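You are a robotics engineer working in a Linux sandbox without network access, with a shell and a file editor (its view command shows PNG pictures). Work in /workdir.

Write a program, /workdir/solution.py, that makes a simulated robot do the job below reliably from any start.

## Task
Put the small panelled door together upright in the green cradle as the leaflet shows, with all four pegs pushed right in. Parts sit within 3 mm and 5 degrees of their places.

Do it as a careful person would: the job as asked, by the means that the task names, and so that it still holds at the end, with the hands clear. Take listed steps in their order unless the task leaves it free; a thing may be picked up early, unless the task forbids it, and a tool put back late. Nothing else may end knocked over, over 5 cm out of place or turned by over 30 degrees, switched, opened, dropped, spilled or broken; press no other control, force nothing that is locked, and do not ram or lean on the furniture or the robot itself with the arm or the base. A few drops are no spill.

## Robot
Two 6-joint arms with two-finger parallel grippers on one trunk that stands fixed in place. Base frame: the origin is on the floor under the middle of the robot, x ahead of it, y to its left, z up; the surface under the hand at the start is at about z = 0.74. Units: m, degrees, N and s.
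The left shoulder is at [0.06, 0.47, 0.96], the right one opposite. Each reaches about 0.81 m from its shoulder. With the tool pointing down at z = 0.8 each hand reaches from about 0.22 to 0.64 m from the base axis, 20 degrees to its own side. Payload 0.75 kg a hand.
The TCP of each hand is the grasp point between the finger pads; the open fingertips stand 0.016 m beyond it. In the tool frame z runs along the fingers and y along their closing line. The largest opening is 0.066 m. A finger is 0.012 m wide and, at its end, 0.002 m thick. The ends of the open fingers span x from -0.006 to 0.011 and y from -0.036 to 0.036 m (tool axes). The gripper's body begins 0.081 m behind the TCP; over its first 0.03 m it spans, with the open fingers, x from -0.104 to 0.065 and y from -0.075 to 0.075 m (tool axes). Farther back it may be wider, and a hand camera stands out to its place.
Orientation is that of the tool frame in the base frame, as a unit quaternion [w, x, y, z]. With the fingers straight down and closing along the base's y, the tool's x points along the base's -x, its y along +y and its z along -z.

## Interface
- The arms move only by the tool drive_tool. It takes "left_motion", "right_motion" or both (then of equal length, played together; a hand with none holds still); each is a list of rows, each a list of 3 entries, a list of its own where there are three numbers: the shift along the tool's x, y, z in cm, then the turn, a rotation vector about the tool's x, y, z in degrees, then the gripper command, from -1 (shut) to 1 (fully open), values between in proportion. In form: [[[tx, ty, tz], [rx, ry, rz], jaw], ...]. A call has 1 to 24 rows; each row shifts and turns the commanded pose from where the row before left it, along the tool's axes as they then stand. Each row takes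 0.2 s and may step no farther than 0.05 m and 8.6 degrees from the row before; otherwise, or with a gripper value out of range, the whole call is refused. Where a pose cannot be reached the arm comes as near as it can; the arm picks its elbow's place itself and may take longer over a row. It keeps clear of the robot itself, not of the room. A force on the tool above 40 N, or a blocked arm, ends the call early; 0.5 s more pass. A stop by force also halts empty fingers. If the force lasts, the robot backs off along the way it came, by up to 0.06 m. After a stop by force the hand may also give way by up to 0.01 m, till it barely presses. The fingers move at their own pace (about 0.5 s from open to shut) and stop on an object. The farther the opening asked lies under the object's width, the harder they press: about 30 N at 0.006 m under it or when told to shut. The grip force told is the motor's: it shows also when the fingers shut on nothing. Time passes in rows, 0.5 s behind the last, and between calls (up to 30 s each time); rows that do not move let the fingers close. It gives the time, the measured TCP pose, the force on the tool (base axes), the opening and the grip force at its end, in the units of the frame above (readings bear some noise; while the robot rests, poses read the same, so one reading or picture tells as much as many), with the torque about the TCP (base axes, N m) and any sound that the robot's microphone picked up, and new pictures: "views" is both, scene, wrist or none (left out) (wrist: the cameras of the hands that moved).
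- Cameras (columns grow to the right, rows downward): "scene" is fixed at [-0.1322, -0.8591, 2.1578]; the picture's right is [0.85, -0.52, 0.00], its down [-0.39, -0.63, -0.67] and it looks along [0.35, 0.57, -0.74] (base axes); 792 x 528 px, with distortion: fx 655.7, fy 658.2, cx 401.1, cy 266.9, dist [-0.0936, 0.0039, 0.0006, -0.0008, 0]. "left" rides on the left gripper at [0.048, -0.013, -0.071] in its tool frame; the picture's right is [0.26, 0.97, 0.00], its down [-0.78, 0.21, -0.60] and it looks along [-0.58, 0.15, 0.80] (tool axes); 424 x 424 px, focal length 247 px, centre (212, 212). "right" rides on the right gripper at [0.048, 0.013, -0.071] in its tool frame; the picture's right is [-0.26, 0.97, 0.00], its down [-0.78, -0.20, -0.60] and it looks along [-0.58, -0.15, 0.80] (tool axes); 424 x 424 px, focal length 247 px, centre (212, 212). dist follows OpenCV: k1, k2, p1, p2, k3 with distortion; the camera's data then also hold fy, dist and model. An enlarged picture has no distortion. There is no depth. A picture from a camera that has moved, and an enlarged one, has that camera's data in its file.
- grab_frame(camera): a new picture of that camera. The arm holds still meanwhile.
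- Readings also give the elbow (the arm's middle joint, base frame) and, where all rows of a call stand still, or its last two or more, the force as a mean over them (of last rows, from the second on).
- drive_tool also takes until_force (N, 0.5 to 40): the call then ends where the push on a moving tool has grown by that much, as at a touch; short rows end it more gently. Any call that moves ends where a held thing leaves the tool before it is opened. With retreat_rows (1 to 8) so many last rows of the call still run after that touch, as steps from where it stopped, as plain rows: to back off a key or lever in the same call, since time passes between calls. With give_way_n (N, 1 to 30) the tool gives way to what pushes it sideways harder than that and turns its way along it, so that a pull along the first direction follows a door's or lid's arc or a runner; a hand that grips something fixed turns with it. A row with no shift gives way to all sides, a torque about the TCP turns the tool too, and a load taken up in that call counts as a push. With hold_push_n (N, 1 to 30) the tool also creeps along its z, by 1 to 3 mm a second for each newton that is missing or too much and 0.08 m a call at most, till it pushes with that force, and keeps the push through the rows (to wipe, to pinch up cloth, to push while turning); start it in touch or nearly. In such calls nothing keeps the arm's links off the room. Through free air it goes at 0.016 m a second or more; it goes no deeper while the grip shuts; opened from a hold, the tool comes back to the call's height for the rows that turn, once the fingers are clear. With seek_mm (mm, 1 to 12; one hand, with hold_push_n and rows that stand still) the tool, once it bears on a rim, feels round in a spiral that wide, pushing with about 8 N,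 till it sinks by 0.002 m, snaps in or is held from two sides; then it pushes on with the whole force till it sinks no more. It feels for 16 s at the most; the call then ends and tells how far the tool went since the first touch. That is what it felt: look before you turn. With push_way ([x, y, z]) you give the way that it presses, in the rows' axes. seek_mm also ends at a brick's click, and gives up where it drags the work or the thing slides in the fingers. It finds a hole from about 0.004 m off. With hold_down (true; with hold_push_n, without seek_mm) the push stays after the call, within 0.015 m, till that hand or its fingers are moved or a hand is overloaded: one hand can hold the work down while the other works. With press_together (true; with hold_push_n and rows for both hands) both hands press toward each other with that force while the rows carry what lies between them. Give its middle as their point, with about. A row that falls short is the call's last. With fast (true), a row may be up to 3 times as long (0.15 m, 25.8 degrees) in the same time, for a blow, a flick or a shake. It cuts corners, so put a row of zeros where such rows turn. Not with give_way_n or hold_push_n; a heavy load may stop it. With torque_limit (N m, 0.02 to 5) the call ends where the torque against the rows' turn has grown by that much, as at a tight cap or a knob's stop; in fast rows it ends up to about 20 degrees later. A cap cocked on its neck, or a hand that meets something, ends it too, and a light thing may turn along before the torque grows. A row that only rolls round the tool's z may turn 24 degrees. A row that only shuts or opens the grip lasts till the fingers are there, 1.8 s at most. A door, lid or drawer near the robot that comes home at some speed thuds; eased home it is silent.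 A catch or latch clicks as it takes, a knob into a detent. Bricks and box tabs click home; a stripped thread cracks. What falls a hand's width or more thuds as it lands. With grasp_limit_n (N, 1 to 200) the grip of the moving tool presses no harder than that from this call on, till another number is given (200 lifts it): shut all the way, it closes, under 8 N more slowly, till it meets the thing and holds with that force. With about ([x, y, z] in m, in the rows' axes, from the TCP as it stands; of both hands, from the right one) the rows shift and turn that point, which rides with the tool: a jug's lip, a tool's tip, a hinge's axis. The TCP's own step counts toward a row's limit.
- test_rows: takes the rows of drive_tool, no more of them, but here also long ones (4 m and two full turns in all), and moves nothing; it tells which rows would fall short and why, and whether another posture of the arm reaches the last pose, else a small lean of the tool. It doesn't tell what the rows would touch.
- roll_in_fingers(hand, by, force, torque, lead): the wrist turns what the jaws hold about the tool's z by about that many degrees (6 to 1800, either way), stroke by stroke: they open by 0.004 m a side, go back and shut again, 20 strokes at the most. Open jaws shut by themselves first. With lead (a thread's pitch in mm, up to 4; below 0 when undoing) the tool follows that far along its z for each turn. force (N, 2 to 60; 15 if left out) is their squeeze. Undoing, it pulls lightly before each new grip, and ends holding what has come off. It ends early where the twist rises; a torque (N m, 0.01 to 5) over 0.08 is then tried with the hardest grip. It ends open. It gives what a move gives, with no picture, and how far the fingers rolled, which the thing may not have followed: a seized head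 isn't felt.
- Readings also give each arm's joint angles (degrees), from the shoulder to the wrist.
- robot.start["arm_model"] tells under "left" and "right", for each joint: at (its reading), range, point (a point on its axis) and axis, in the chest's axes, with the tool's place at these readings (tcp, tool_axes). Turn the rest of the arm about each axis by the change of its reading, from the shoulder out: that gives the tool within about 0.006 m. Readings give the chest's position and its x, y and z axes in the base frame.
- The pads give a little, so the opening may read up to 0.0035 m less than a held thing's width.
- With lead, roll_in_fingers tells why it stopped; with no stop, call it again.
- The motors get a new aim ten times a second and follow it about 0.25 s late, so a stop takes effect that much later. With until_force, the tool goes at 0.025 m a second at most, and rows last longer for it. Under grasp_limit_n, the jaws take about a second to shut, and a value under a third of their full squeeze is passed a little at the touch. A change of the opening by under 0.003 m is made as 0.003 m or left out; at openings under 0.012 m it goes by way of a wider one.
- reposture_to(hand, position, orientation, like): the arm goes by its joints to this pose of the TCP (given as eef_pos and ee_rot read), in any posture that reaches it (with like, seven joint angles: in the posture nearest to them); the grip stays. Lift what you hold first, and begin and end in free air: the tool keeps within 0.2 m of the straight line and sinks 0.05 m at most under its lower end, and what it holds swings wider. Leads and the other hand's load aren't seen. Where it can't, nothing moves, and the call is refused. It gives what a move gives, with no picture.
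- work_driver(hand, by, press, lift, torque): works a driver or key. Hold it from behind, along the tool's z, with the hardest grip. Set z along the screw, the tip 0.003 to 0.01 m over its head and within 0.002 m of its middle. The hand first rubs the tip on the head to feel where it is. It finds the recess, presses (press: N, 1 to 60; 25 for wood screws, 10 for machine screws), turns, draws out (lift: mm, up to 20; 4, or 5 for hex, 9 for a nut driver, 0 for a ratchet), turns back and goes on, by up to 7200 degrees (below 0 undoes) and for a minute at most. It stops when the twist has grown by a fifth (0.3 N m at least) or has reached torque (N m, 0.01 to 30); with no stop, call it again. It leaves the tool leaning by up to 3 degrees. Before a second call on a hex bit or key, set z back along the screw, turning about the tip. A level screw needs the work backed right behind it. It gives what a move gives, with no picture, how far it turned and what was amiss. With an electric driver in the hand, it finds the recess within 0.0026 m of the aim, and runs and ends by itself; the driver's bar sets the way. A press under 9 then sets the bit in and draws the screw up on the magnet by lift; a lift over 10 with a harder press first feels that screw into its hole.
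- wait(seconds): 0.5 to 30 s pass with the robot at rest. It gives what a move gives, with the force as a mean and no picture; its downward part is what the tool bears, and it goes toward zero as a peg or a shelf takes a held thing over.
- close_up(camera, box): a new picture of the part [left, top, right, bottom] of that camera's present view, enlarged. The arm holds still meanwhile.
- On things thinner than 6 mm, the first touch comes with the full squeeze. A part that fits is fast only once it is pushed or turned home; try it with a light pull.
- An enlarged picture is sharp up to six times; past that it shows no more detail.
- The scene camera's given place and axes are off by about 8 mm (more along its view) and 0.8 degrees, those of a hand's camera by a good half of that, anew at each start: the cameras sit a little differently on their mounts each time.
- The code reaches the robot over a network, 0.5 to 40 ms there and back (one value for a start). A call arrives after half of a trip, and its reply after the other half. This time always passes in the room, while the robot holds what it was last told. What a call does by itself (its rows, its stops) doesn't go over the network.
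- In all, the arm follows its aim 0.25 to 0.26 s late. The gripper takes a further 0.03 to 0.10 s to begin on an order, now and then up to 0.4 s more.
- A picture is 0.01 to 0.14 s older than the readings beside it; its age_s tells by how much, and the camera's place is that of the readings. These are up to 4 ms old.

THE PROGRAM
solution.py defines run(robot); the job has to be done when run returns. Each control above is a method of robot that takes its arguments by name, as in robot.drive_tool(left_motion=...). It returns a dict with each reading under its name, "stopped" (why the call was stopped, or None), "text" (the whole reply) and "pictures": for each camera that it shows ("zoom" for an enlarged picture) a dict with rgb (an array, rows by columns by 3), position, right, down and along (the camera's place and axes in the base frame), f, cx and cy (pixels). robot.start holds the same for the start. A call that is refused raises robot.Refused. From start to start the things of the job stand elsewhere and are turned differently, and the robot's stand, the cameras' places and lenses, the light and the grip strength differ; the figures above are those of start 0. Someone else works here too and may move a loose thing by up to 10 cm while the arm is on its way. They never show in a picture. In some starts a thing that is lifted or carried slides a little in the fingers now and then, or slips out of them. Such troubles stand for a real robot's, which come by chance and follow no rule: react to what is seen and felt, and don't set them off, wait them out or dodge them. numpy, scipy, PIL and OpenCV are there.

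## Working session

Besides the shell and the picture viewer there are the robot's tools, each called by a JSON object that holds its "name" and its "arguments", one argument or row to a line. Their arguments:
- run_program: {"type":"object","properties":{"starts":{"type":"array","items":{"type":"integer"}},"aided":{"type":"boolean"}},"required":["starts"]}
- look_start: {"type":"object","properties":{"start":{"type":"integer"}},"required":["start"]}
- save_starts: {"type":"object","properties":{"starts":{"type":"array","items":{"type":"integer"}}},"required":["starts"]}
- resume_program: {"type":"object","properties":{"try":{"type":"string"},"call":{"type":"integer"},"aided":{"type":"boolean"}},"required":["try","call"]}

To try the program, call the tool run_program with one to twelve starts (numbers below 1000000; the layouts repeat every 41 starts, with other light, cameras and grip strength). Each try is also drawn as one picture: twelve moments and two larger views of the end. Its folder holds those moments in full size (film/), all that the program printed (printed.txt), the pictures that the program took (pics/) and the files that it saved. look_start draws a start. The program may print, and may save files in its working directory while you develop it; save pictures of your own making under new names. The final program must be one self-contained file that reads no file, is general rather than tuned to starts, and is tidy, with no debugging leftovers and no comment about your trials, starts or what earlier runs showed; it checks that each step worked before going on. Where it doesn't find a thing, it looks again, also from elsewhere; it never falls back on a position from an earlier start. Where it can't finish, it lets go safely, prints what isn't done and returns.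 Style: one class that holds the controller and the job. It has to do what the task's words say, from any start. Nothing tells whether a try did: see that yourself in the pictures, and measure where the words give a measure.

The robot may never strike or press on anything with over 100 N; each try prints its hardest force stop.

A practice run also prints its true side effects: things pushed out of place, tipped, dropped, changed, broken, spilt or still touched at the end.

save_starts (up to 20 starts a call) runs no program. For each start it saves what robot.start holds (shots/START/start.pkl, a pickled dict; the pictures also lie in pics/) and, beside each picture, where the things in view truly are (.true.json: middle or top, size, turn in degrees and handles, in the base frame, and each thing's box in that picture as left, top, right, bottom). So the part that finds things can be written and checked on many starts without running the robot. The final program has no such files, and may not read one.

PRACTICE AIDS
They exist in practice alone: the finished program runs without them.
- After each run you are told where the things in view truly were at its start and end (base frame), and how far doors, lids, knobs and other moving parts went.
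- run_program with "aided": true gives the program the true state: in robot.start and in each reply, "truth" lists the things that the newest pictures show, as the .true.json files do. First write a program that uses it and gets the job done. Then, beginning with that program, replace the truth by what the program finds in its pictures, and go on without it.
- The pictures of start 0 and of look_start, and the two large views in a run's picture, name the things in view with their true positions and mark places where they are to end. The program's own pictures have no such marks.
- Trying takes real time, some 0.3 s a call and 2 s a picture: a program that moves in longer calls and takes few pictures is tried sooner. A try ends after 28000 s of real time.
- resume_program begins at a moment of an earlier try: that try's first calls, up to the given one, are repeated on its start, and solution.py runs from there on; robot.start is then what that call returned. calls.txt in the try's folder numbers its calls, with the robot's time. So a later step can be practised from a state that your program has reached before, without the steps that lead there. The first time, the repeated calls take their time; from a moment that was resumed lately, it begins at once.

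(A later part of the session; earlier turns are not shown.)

```bash
cd /workdir/dev; ls; wc -l src/*; cat mk.sh; cat go.sh; cat tail.py
```

```text
ba.pk
ba.py
base.py
cal.pk
cal1.py
cal1.txt
cal2.py
cal3.py
claims
e1.py
e2.py
e3.py
e4.py
e5.py
e6.py
e7.py
e8.py
fb.py
g1.txt
g2.txt
go.sh
guard.pk
he.pk
ix.pk
kin.py
lib0.py
look.py
m1.txt
m2.txt
mk.sh
model0.py
mont.py
p1.py
p2.py
p3.py
p4.py
p5.py
p6.py
params.pk
r1.py
r10.py
r2.py
r3.py
r4.py
r5.py
r6.py
r7.py
r8.py
r9.py
scan.py
sol.py
src
src_025
src_028
stack.py
sub.py
t1.py
t2.py
t3.py
t_16.py
t_board.py
t_ck.py
t_find.py
t_find2.py
t_fit.py
t_fit2.py
t_flip.py
t_gam.py
t_guard.py
t_mock.py
t_off.py
t_p.py
t_peg.py
t_pegfit.py
t_plan.py
t_rep.py
t_route.py
t_route2.py
t_s3.py
t_slack.py
t_slack2.py
t_slack3.py
t_stile.py
t_sup.py
t_ver.py
t_ver2.py
tail.py
vis0.py
x1.py
x2.py
x3.py
x4.py
x5.py
x6.py
x7.py
x8.py
   223 src/a_geo.py
   160 src/b_kit.py
   123 src/c_vis.py
   340 src/d_ctl.py
   329 src/e_see.py
   192 src/f_start.py
   148 src/g_plan.py
   237 src/h_hand.py
   336 src/i_job.py
  2088 total
#!/bin/bash
cd /workdir/dev
cat src/*.py > sol.py
if [ -n "$1" ]; then cat sol.py tail.py $1.py > ../solution.py; else
python3 - <<'P'
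import re
s = open('sol.py').read()
s = s.replace("\n    def note(self, *a):\n        pass\n", "")
s = re.sub(r"^ *self\.note\(.*\n", "", s, flags=re.M)
assert 'note' not in s
open('../solution.py', 'w').write(s)
P
fi
python3 -c "import ast;ast.parse(open('../solution.py').read())"; wc -l sol.py ../solution.py
#!/bin/bash
# go.sh xN checkpoint first last
cd /workdir/dev; ./mk.sh $1
echo "CK, FIRST, LAST = '/workdir/runs/$2', $3, $4" >> ../solution.py


# ================= development harness =================
import pickle, time, os, sys, resource
from PIL import Image
np.set_printoptions(precision=2, suppress=True, linewidth=220)
DEG = np.array([1, 1, 1, 57.296, 57.296, 57.296])


LOG = None
def log(*a):
    global LOG
    LOG = LOG or open('log.txt', 'w')
    print(*a, file=LOG, flush=True)


class Spy:
    def __init__(s, robot):
        s.robot = robot; s.start = robot.start; s.Refused = robot.Refused; s.n = 0; s.pics = 0; s.last = robot.start; s.truth = robot.start.get('truth'); s.log = []
    def __getattr__(s, name):
        f = getattr(s.robot, name)
        def call(**kw):
            try: r = f(**kw)
            except s.Refused as e:
                log('  !! REFUSED', s.n, name, e); raise
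            s.n += 1
            if 't' in r: s.last = r
            if r.get('truth'): s.truth = r['truth']
            if r.get('stopped') or 'short' in r['text']: log('  !!', s.n, name, r.get('stopped'), [l for l in r['text'].split('\n') if not l.startswith(('left_', 'right_', 'chest', 't:'))])
            elif name in ('drive_tool', 'reposture_to', 'wait'):
                extra = [l for l in r['text'].split('\n') if l.strip() and not l.startswith(('left_', 'right_', 'chest', 't:')) and 'joints allow' not in l and 'stops so far' not in l]
                if extra: log('  ..', s.n, name, extra)
            return r
        return call


def overlay(d, view, scale=2):
    camera = view.camera
    im = cv2.resize(view.rgb, None, fx=scale, fy=scale, interpolation=cv2.INTER_CUBIC)
    poses = d.poses(); m = DoorBuilder.marks(d, view, camera, poses, None, 5)
    if len(m.owner):
        uv = (project(view, apply(inv(camera), m.places)) + .5) * scale - .5
        for u in uv: cv2.circle(im, tuple((u * 16).round().astype(int).tolist()), 12, (0, 255, 255), -1, cv2.LINE_AA, 4)
    if camera[:3, 1][2] > 0: im = im[::-1, ::-1]
    return im


def slim(views):
    return [Bag(**{**{k: x for k, x in v.__dict__.items() if k != 'image'}, 'maps': {}, 'rgb': cv2.imencode('.png', v.rgb, [cv2.IMWRITE_PNG_COMPRESSION, 1])[1]}) for v in views]


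class Dev(DoorBuilder):
    verbose = 1
    keep = True
    last_fit = None
    def __init__(s, robot):
        super().__init__(Spy(robot)); s.t0 = time.time(); s.moves = []; s.nfit = 0; s.done = 0
    def say(s, *a): log(f'[{s.robot.n} t={s.robot.last.get("t", 0):.0f} r={time.time() - s.t0:.0f}]', *a)
    def state(s):
        st = {k: v for k, v in s.__dict__.items() if k not in ('robot', 'troubles', 't0', 'moves', 'last_fit', 'all_steps')}
        return st
    def dump(s, path, *extra):
        held = [a.views for a in s.arms]
        for a in s.arms: a.views = []
        pickle.dump((s.robot.n, s.state(), *extra), open(path, 'wb'))
        for a, v in zip(s.arms, held): a.views = v
    def checkpoint(s, name):
        s.keep_time(); s.dump(f'ck_{name}.pk'); s.say('CHECKPOINT', name)
    def restore(s, path):
        s.robot.n, st = pickle.load(open(path, 'rb'))[:2]; s.__dict__.update(st)
        for p in s.parts: p.shape = SHAPES[p.kind]; p.missed = getattr(p, 'missed', 0); p.vain_searches = 0
        s.read(s.robot.start)
        return s.steps([s.parts[k] for k in s.order])
    def keep_time(s): s.read(s.robot.wait(seconds=0.5))
    def steps(s, panels):
        fresh = not hasattr(s, 'order')
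        s.order = [p.number for p in panels]; s.all_steps = super().steps(panels)
        if fresh:
            s.say('panels', s.order)
            for arm in s.arms: s.say('model', arm.model * np.r_[DEG, np.ones(6), DEG])
            s.checkpoint('survey')
        return s.all_steps
    def route(s, arm, goal, margin, count):
        t = time.process_time(); r = super().route(arm, goal, margin, count)
        if time.process_time() - t > 5: s.say(f'slow route {time.process_time() - t:.1f}s', arm.name, margin, None if r is None else len(r))
        return r
    def fit(s, views, camera, doubt):
        s.nfit += 1
        s.last_fit = r = super().fit(views, camera, doubt)
        return r
    def make_out(s, arm, views, focus):
        if s.keep: s.dump(f'fit{s.robot.n:04d}.pk', slim(views), arm.name, [p.number for p in focus], sys._getframe(3).f_code.co_name + '/' + sys._getframe(4).f_code.co_name + '/' + sys._getframe(5).f_code.co_name)
        return super().make_out(arm, views, focus)
    def adopt(s, views, r):
        s.last_fit = r; super().adopt(views, r)
    def slide_of(s, part, views):
        r = super().slide_of(part, views)
        if r: s.say('SLIDE', part.kind, r)
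        return r
    def turn_round(s, part, views, margin):
        r = super().turn_round(part, views, margin)
        if r: s.say('TURNED ROUND', part.kind)
        return r
    def look(s, arm, spots=(), field=70, focus=()):
        f = focus[0] if focus else None; was = f and f.pose; t = time.process_time(); camera = s.tool(arm) @ s.lens(arm); s.nfit = 0
        ok = super().look(arm, spots, field, focus); r = s.last_fit
        if r.quality:
            mid = f and f.shape.middle
            if s.verbose: s.say('look', arm.name, ok, f'q={r.quality:.2f} n={s.nfit} dt={time.process_time() - t:.1f} cam', twist_of(inv(camera) @ r.poses[-1]) * DEG, 'weak', {f'{p.kind}{i}': round(float(p.support), 2) for i, p in enumerate(s.parts) if p.support is not None and p.support < 0.55},
                                *(['\n        focus', f.support and round(f.support, 2), s.error(was, f.pose, mid) * DEG, 'sd', np.sqrt(np.diag(s.spread[f.slots, f.slots])) * DEG] if f else []))
        else: s.say('look blind')
        Image.fromarray(np.hstack([overlay(s, v) for v in arm.views])).save(f'L{s.robot.n:04d}.jpg', quality=88)
        return ok
    def note(s, tag, arm, pose, lead):
        s.say('   ', tag, s.error(pose, arm.part.pose, np.array(lead, float)) * DEG, 'F', np.array(s.robot.last[arm.name + '_force']), 'w', round(arm.opening, 1))
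    def plan(s, step, whim):
        t = time.process_time(); p = super().plan(step, whim)
        s.say('plan', step.name, 'engaged' if step.engaged else '', f'cost {p.cost:.1f} lift {getattr(p, "lift", None)} dt={time.process_time() - t:.1f}', [(a.name, float(w), apply(g, FINGERTIP).round(), g[:3, 2]) for a, g, w in p.holds], twist_of(p.meeting) * DEG if hasattr(p, 'meeting') else None)
        return p
    def move(s, arm, *a, **k):
        ok = super().move(arm, *a, **k)
        if not ok: s.say('MOVE FAILED', arm.name, a, arm.q)
        return ok
    def take(s, arm, part, grip, width):
        super().take(arm, part, grip, width)
        s.say('take', arm.name, part.kind, 'support', part.support, 'opening', arm.opening, twist_of(shift(*-FINGERTIP) @ arm.grip @ grip @ shift(*FINGERTIP)) * DEG)
    def find(s, part, seat):
        s.say('FIND', part.kind, s.truth(part)); super().find(part, seat); s.say('FOUND', s.truth(part), part.pose[:3, 3])
    def check_on(s, steps, pegs_too=False):
        gone = {x.name: x.part.missed for x in steps if x.part.missed >= 2}
        if gone or pegs_too: s.say('CHECK_ON', gone, pegs_too)
        super().check_on(steps, pegs_too)
        if pegs_too: s.say('FINAL', *['\n   ' + x.name + ' ' + str(s.offset(x) * DEG) for x in steps if x.part.kind == 'peg' or not s.is_within(x, HOME)])
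    def drag(s, part):
        s.say('DRAG', part.kind, s.truth(part)); super().drag(part); s.say('DRAGGED', s.truth(part))
    def attempt(s, step, number):
        try: super().attempt(step, number)
        except Setback as e:
            s.say('SETBACK', step.name, number, e, '| offset', s.offset(step) * DEG); raise
    def do(s, step, attempts):
        if attempts == 2: s.say('REPAIR', step.name, s.offset(step) * DEG)
        ok = super().do(step, attempts); k = [x is step for x in s.all_steps].index(True)
        s.say('STEP', k, ok, 'MB', resource.getrusage(resource.RUSAGE_SELF).ru_maxrss // 1024, 'offset', s.offset(step) * DEG, s.truth(step.part))
        if not ok or k >= s.done: s.checkpoint(f'{k}' if ok else f'fail{s.robot.n}')
        s.done = max(s.done, k + ok)
        if not ok and s.give_up: raise SystemExit
        return ok
    give_up = False
    def truth(s, part=None):
        """compares centres of parts with the truth, relative to the board"""
        T = s.robot.truth or []
        for t in T + (s.robot.start.get('truth') or []):
            if 'kit board' in t['name'] and not hasattr(s, 'origin'): s.origin = np.array(t['centre']) * 1000 + [50, 0, 0]; s.origin[2] = 759
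        out = []
        for p in ([part] if part else s.parts[1:]):
            c = apply(p.pose, p.shape.middle)
            cand = [t for t in T if p.kind in t['name'] and 'board' not in t['name']]
            if not cand or not hasattr(s, 'origin'): continue
            t = min(cand, key=lambda t: norm(np.array(t['centre']) * 1000 - s.origin - c)); tc = np.array(t['centre']) * 1000 - s.origin
            out.append(f"{p.kind} true {tc} yaw {t['yaw']} tilt {t['tilt']} est-true {c - tc} rot {(twist_of(p.pose) * DEG)[3:]}")
        return '\n      '.join(out)
```

```bash
cd /workdir/dev; cat src/i_job.py
```

```text
    # ------------------------------------------------------------ the joints of the door

    def fit_bottom_rail(self, arm, step, lift):
        """Sets the rail aslant into the right end of the pocket, as the cradle's back leaves the fingers no room.

        Let go, its other end swings down.
        """
        side, shoulder = self.other(arm).side, np.array([0, -88.6, 0])

        def slanted(y, z):
            return lambda: step.seat() @ shift(0.2, y, z) @ step.way[-1]

        self.approach(arm, step, [(0, 115 * side, 50), (0, -115 * side, 50)], 60, 35)
        if step.engaged:
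            self.enter(arm, step.at(0.5, 0, 9), six((0.8, 1.2, 0), (0, 0, 0.3)))
            self.lower(arm, step, lift, 7.5 - lift)
        else:
            self.enter(arm, slanted(3, 5.2), six((1, 0, 0), 0), shoulder)
            self.aim_to_drop(arm, slanted(-0.2, lift + 0.5), six((1, 0.5, 1), (0.3, 0.7, 0.25)), shoulder, True)

    def fit_stile(self, arm, step, lift):
        """Slips the slot over the rail's tenon, past the rail's shoulder and the cradle's back, into the pocket."""
        side, reach = step.side, six((1.2, 0.3, 0), 0)
        self.approach(arm, step, [(0, HOLE_Y * side, 80)], 65, 20)
        self.enter(arm, step.at(-0.1 * side, 1.8, 44), reach)
        self.enter(arm, step.at(-0.6 * side, 1.8, 39), reach, guided=True)
        self.enter(arm, step.at(0.5 * side, -0.7, 9), six((1.2, 1.2, 0), 0), guided=True)
        self.lower(arm, step, lift, 3)

    def fit_peg(self, arm, step, lift):
        reach, way = six((0, 1, 1), 0), (1, 0, 0)
        self.approach(arm, step, [apply(step.seat(), (0, 0, 26))], 65, 30)
        self.enter(arm, step.at(0, 0, 17.5), reach, way=way)
        self.enter(arm, step.at(0, 0, 11.5), reach, way=way, guided=True)
        self.lower(arm, step, lift, 3, (2, 1, 1))

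    def fit_muntin(self, arm, step, lift):
        self.approach(arm, step, [(0, 0, 84)], 55, 25)
        self.enter(arm, step.at(0, 0, 8.4), six((1.2, 0, 0), 0))
        self.lower(arm, step, lift + 1, 2)
        self.aim_to_drop(arm, step.at(0, 0, lift + 1), six((2, 0.35, 1), (0.4, 1, 1)), touching=True)

    def fit_dark_panel(self, arm, step, lift):
        """Stands the panel in the rail's groove, leans it to leave room for a finger and slides its toe home.

        Let go, it rights itself into the stile's groove.
        """
        out, stile = np.array([0, step.side, 0]), step.mates[0]
        heel, toe = -22.35 * out, 22.35 * out
        self.approach(arm, step, [(0, 70 * step.side, 84)], 55, 25)
        if step.engaged:
            self.enter(arm, step.at(0, -8.5 * step.side, 1), six((1.2, 0, 0), 0), toe + [0, 0, 140], out)
            self.steer(arm, step.seat() @ shift(z=lift), six((2, 0.6, 1), 0.6), pace=1.5)
            return
        self.enter(arm, step.at(0, -20 * step.side, 8.5), six((1.2, 0, 0), (0, 0, 0.8)))
        self.steer(arm, step.seat() @ step.way[2], six(1.5, 1), heel, 2)
        bias = np.sign(apply(inv(step.seat()) @ stile.pose, (0, -18, 40))[X])
        for aside in (bias / 2, -bias / 2, bias, -bias):
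            entry = step.seat() @ shift(1.5 * aside) @ step.way[3]
            self.steer(arm, shift(*-7 * out) @ entry, six((1.2, 1.5, 1.2), 1), toe, 2, 2)
            self.note(f'lean {aside}', arm, entry, toe)
            self.glide(arm, entry @ inv(arm.grip), 1, apply(arm.grip, toe), True)
            self.note('slid', arm, entry, toe)
            self.inspect(arm)
            if apply(inv(stile.pose) @ arm.part.pose, toe)[Y] > -16.5:
                self.steer(arm, step.seat() @ step.way[-1], six((2, 0.5, 1), (0.6, 0.5, 1)), heel, 1.5)
                self.note('final', arm, step.seat() @ step.way[-1], heel)
                return
        raise Setback("the dark panel does not go into the stile's groove")

    def fit_light_panel(self, arm, step, lift):
        """Threads the panel from above between its neighbours, into the muntin's groove and down to the rail's."""
        muntin, foot, outward = step.mates[0], [(0, 40 * step.side, 88)], 0.6 * step.side

        def rim(height):
            aside = apply(muntin.pose, (0, 0, 137))[X] - step.seat()[X, 3]
            return shift(aside) @ step.seat() @ shift(z=height)

        if step.engaged:
            self.approach(arm, step, foot, 55, 25)
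        else:
            self.approach(arm, step, [(0, 20 * step.side, 215)], 60, 30)
            self.enter(arm, lambda: rim(145.5), tries=6, care=(1, 0.4, 0))
            self.enter(arm, lambda: rim(137.5), tries=8, care=(0.35, 1, 0))
            self.steer(arm, step.seat() @ shift(0, outward, max(16, lift + 3)), six(1.5, 0.5))
            self.note('down', arm, step.seat() @ shift(z=max(16, lift + 3)), ORIGIN)
            self.watch(arm, foot, 55, 25, [arm.part.pose, step.seat() @ shift(z=lift)])
            ensure(self.inspect(arm), 'the light panel is not to be seen in the hand')
        if lift > 9:
            self.aim_to_drop(arm, step.at(0, outward, lift), six((0.35, 0.5, 1.5), (0.3, 0.5, 0.5)),
                             np.array([0, 22.35 * step.side, 0]))
        else:
            self.enter(arm, step.at(0, 0, 8.5), six((1.2, 0, 0), (0, 0, 1)))
            self.lower(arm, step, lift, 7.5 - lift)
        self.spots = ()

    def fit_top_rail(self, arm, step, lift):
        """Lowers the rail aslant, one tenon after the other, and then levels it over the panels."""
        side, end = self.other(arm).side, np.array([0, HOLE_Y, 0])

        def slanted(y, z):
            return lambda: step.seat() @ shift(0, y, 36 + z) @ turn(X, 3.5)

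        self.approach(arm, step, [(0, 100 * side, 246), (0, -100 * side, 246)], 70, 25)
        if not step.engaged:
            self.enter(arm, slanted(3, 7.6), lead=-end, tries=8, care=(0.3, 1.5, 0))
            self.steer(arm, slanted(3, -1)(), six((1.5, 1, 1), 0.5), -end)
            self.steer(arm, slanted(-1.8, -2.5)(), six(1, 0.5), end)
            self.note('shifted', arm, slanted(-1.8, -2.5)(), end)
            self.inspect(arm)
            self.enter(arm, slanted(-1.8, -5.4), lead=end, tries=8, care=(0.3, 1, 0))
            self.steer(arm, step.seat() @ shift(z=11), six(1, 0.4), pace=2)
            self.note('level', arm, step.seat() @ shift(z=11), ORIGIN)
            self.inspect(arm)
        self.enter(arm, step.at(0, 0, 7), six((1.5, 0, 0), (0, 0, 0.5)))
        self.lower(arm, step, lift)

    # ------------------------------------------------------------ the job

    def steps(self, panels):
        """The leaflet's steps in its order, given the panels from dark to light.

        A step's seat is a function, as it follows the parts that it rests on; its way is given from the seat.
        The part may be let go at the heights in releases, which cost the more the greater the reluctance.
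        It should sit within snug of its seat along the door, to leave room for its neighbours.
        """
        cradle, rail, top, far_stile, near_stile, muntin = self.parts[1:7]
        stiles, pegs, names = {-1: far_stile, 1: near_stile}, iter(self.parts[:10:-1]), {-1: 'right', 1: 'left'}
        dark, light = (dict(zip((-1, 1), sorted(pair, key=lambda part: part.number)))
                       for pair in (panels[:2], panels[2:]))

        def step(name, part, fit, seat, way, releases, side=0, mates=(), width=None, reluctance=0.5, snug=np.inf):
            return Bag(name=f'{names.get(side, "")} {name}'.strip(), part=part, fit=fit, seat=seat, way=way,
                       releases=releases, side=side, mates=mates, width=width, reluctance=reluctance, snug=snug,
                       engaged=False, repairs=4, at=lambda x, y, z: lambda: seat() @ shift(x, y, z))

        def level(pose, height):
            return shift(pose[X, 3], pose[Y, 3], height) @ turn(Z, np.degrees(np.arctan2(-pose[X, Y], pose[Y, Y])))

        def on_rail(y, z):
            return level(rail.pose @ shift(y=y), z)

        def along(part, y, z):
            """Where a point of a part lies along the bottom rail."""
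            return apply(inv(rail.pose) @ part.pose, (0, y, z))[Y]

        def between_stiles():
            return on_rail((along(stiles[1], 0, 40) + along(stiles[-1], 0, 40)) / 2, 71.6)

        def across_stiles():
            right, left = (apply(stiles[side].pose, (0, 0, 205)) for side in (-1, 1))
            heading = np.degrees(np.arctan2(right[X] - left[X], left[Y] - right[Y]))
            return shift(*(left + right)[:2] / 2, 210) @ turn(Z, heading)

        def stile(side):
            return step('stile', stiles[side], self.fit_stile,
                        lambda: on_rail(HOLE_Y * side, 36) @ turn(Z, 90 - 90 * side),
                        [shift(-28 * side, 2, 58), shift(0, 2, 49), shift()], (0, 3), side)

        def peg(name, side, height):
            return step(name, next(pegs), self.fit_peg,
                        lambda: stiles[side].pose @ turn(Z, 90 - 90 * side) @ shift(9, 0, height) @ turn(Y, -90),
                        [shift(z=36), shift(z=24), shift()], (0, 3, 6), side, [stiles[side]], reluctance=4)

        def dark_panel(side):
            leans = shift(y=-22.35 * side) @ turn(X, np.array([7, 10]) * side) @ shift(y=22.35 * side)
            way = [shift(-24, -20 * side, 24), shift(0, -20 * side, 14), shift(0, -20 * side, 0.4),
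                   shift(0, -4 * side, 0.4) @ leans[0], shift(z=0.2) @ leans[1]]
            return step('dark panel', dark[side], self.fit_dark_panel,
                        lambda: on_rail(along(stiles[side], -31.6, 40), 71.5), way, (0,), side, [stiles[side]], 44.7,
                        snug=1.4)

        def light_panel(side):
            def seat():
                return on_rail((along(muntin, 6 * side, 140) + along(dark[side], -22.35 * side, 140)) / 2, 71.5)
            return step('light panel', light[side], self.fit_light_panel, seat,
                        [shift(-24, 0, 160), shift(z=152), shift(z=70), shift()], (5, 7, 12, 18, 23, 27, 31), side,
                        [muntin, dark[side]], 44.7)

        slant, tipped = turn(X, 3.5), shift(y=-125) @ turn(X, 6) @ shift(y=125)
        return [step('bottom rail', rail, self.fit_bottom_rail, lambda: level(cradle.pose, 36),
                     [shift(-28, 3, 30) @ tipped, shift(-2, 3, 14) @ tipped, tipped], (0, 2, 4, 6), reluctance=3),
                stile(-1), stile(1), peg('lower peg', -1, 22), peg('lower peg', 1, 22),
                step('muntin', muntin, self.fit_muntin, between_stiles, [shift(-28, 0, 24), shift(z=14), shift()],
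                     (0, 2), snug=1.2),
                dark_panel(-1), dark_panel(1), light_panel(-1), light_panel(1),
                step('top rail', top, self.fit_top_rail, across_stiles,
                     [shift(-28, 3, 58) @ slant, shift(0, 3, 49) @ slant, shift()], (0, 3), mates=[*stiles.values()]),
                peg('upper peg', -1, 192), peg('upper peg', 1, 192)]

    def offset(self, step):
        """How a part's middle is shifted and turned from its place, in the axes of that place."""
        middle = shift(*step.part.shape.middle)
        return twist_of(inv(step.seat() @ middle) @ step.part.pose @ middle)

    def is_within(self, step, limits):
        """Whether a part lies within limits of its place; as it can't lie too deep, that side counts half."""
        part, offset = step.part, self.offset(step)
        offset[Z] = max(offset[Z], -offset[Z] / 2)
        return not part.arm and not part.lost and abs(offset / limits[part.kind]).max() < 1

    def is_home(self, step, number):
        """Whether a part is in its place, and at the first tries also snugly so."""
        return self.is_within(step, HOME) and (number > 1 or abs(self.offset(step)[Y]) < step.snug)

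    def pin(self, step):
        """Takes a peg to sit in its stile's hole, so that little but its depth is left to be seen."""
        if self.touched:
            self.allow_for_play()
        peg, stile, carry = step.part, step.mates[0], np.eye(len(self.spread))
        self.place_part(peg, step.seat() @ shift(z=(inv(step.seat()) @ peg.pose)[Z, 3]))
        carry[peg.slots] = 0
        carry[peg.slots, stile.slots] = adjoint(inv(peg.pose) @ stile.pose)
        self.spread = carry @ self.spread @ carry.T
        self.loosen([peg], six((0.3, 0.3, 3), (2.5, 2.5, 0.1)), peg.pose)

    def take_stock(self, step, again):
        """Finds out where a step's part is, and whether it is in its joint already."""
        part = step.part
        for arm in self.arms:
            if not arm.part and not arm.jaw:
                self.let_go(arm)
        if not part.arm and (again or part.fitted or part.lost):
            part.rest, part.missed = None, 0
            if part.fitted and part.kind == 'peg':
                self.pin(step)
            if part.lost or not self.examine(part, step.mates):
                self.find(part, step.seat())
        twins = (self.flips(part)[:, None] @ self.spins(part)).reshape(-1, 4, 4)
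        self.relabel(part, twins[norm(twist_of(inv(step.seat()) @ part.pose @ twins)[:, 3:]).argmin()])
        part.fitted = step.engaged = self.is_within(step, ENGAGED)

    def attempt(self, step, number):
        """Tries once to bring a part home from wherever it is; later tries may pull it out of its joint again."""
        part, self.mates = step.part, step.mates
        self.take_stock(step, number)
        if self.is_home(step, number):
            return
        plan = self.plan(step, min(number, 3))
        if np.isinf(plan.cost) and not step.engaged and not part.arm:
            self.drag(part)
        ensure(np.isfinite(plan.cost), f'no hand can get a grip on the {part.kind}')
        self.fetch(step, plan)
        arm = part.arm
        if plan.twin is None:
            self.put_down(arm)
            raise Setback(f'the {part.kind} lies badly for fitting')
        ensure(step.engaged or self.move(arm, self.joints(arm, step.seat() @ step.way[0] @ inv(arm.grip))),
               f'there is no way to carry the {part.kind}')
        try:
            step.fit(arm, step, plan.lift)
        except Setback:
            if arm.part and step.engaged and number < 2:
                self.let_go(arm)
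            elif arm.part:
                self.withdraw(arm, step)
            raise
        self.let_go(arm)
        part.fitted = self.touched = True
        self.place_part(part, step.seat(), 2 * PLAY[part.kind])
        if part.kind == 'peg':
            self.pin(step)
        seen = (self.sees(self.other(arm), [part, *step.mates], self.spots) if self.spots
                else self.examine(part, step.mates))
        ensure(seen and self.is_home(step, number), f'the {part.kind} did not settle in its place')

    def do(self, step, attempts):
        """Tries a step several times and ends with empty hands; tells whether it is done."""
        for number in range(attempts):
            try:
                self.attempt(step, number)
                step.part.rest = inv(self.parts[1].pose) @ step.seat()
                return True
            except self.troubles as trouble:
                print(f'{step.name}: {trouble}')
        self.empty_hands()
        return False

    def empty_hands(self):
        for arm, _ in itertools.product(self.arms, range(3)):
            with contextlib.suppress(*self.troubles):
                if arm.part:
                    self.put_down(arm)
                elif not arm.jaw:
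                    self.let_go(arm)

    def repair(self, steps):
        """Looks again at parts that seem to have left their places, and puts them back."""
        for step in steps:
            if step.repairs and not self.is_within(step, HOME):
                step.repairs -= 1
                self.do(step, 2)

    def check_on(self, steps, pegs_too=False):
        """Looks for the parts that the latest pictures did not show where they should be."""
        for step in steps:
            if step.part.missed >= 2 or pegs_too and step.part.kind == 'peg':
                with contextlib.suppress(*self.troubles):
                    self.take_stock(step, True)

    def assemble(self, steps):
        for number, step in enumerate(steps):
            for _ in range(3):
                self.check_on(steps)
                self.repair(steps[:number])
                if self.do(step, 5):
                    break
            else:
                return
        for _ in range(3):
            self.check_on(steps[::-1], True)
            if all(self.is_within(step, HOME) for step in steps):
                return
            self.repair(steps[::-1])

    def work(self):
        """Does the whole job, leaves the hands empty and clear, and says how it went."""
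        try:
            self.clear_the_view()
            ensure(self.locate_kit(), 'the kit is nowhere to be seen')
            views = [view for arm in self.arms for view in self.survey(arm)]
            panels = [part for part in self.parts if part.kind == 'panel']
            steps = self.steps(sorted(panels, key=lambda part: self.shade(part, views)))
        except self.troubles as trouble:
            print(f'Nothing is done: {trouble}.')
            return
        self.assemble(steps)
        for arm in self.arms:
            with contextlib.suppress(*self.troubles):
                self.park(arm)
        missing = [step.name for step in steps if not self.is_within(step, HOME)]
        print('Not in place: ' + ', '.join(missing) + '.' if missing else 'The door is together and pegged.')


def run(robot):
    DoorBuilder(robot).work()
```

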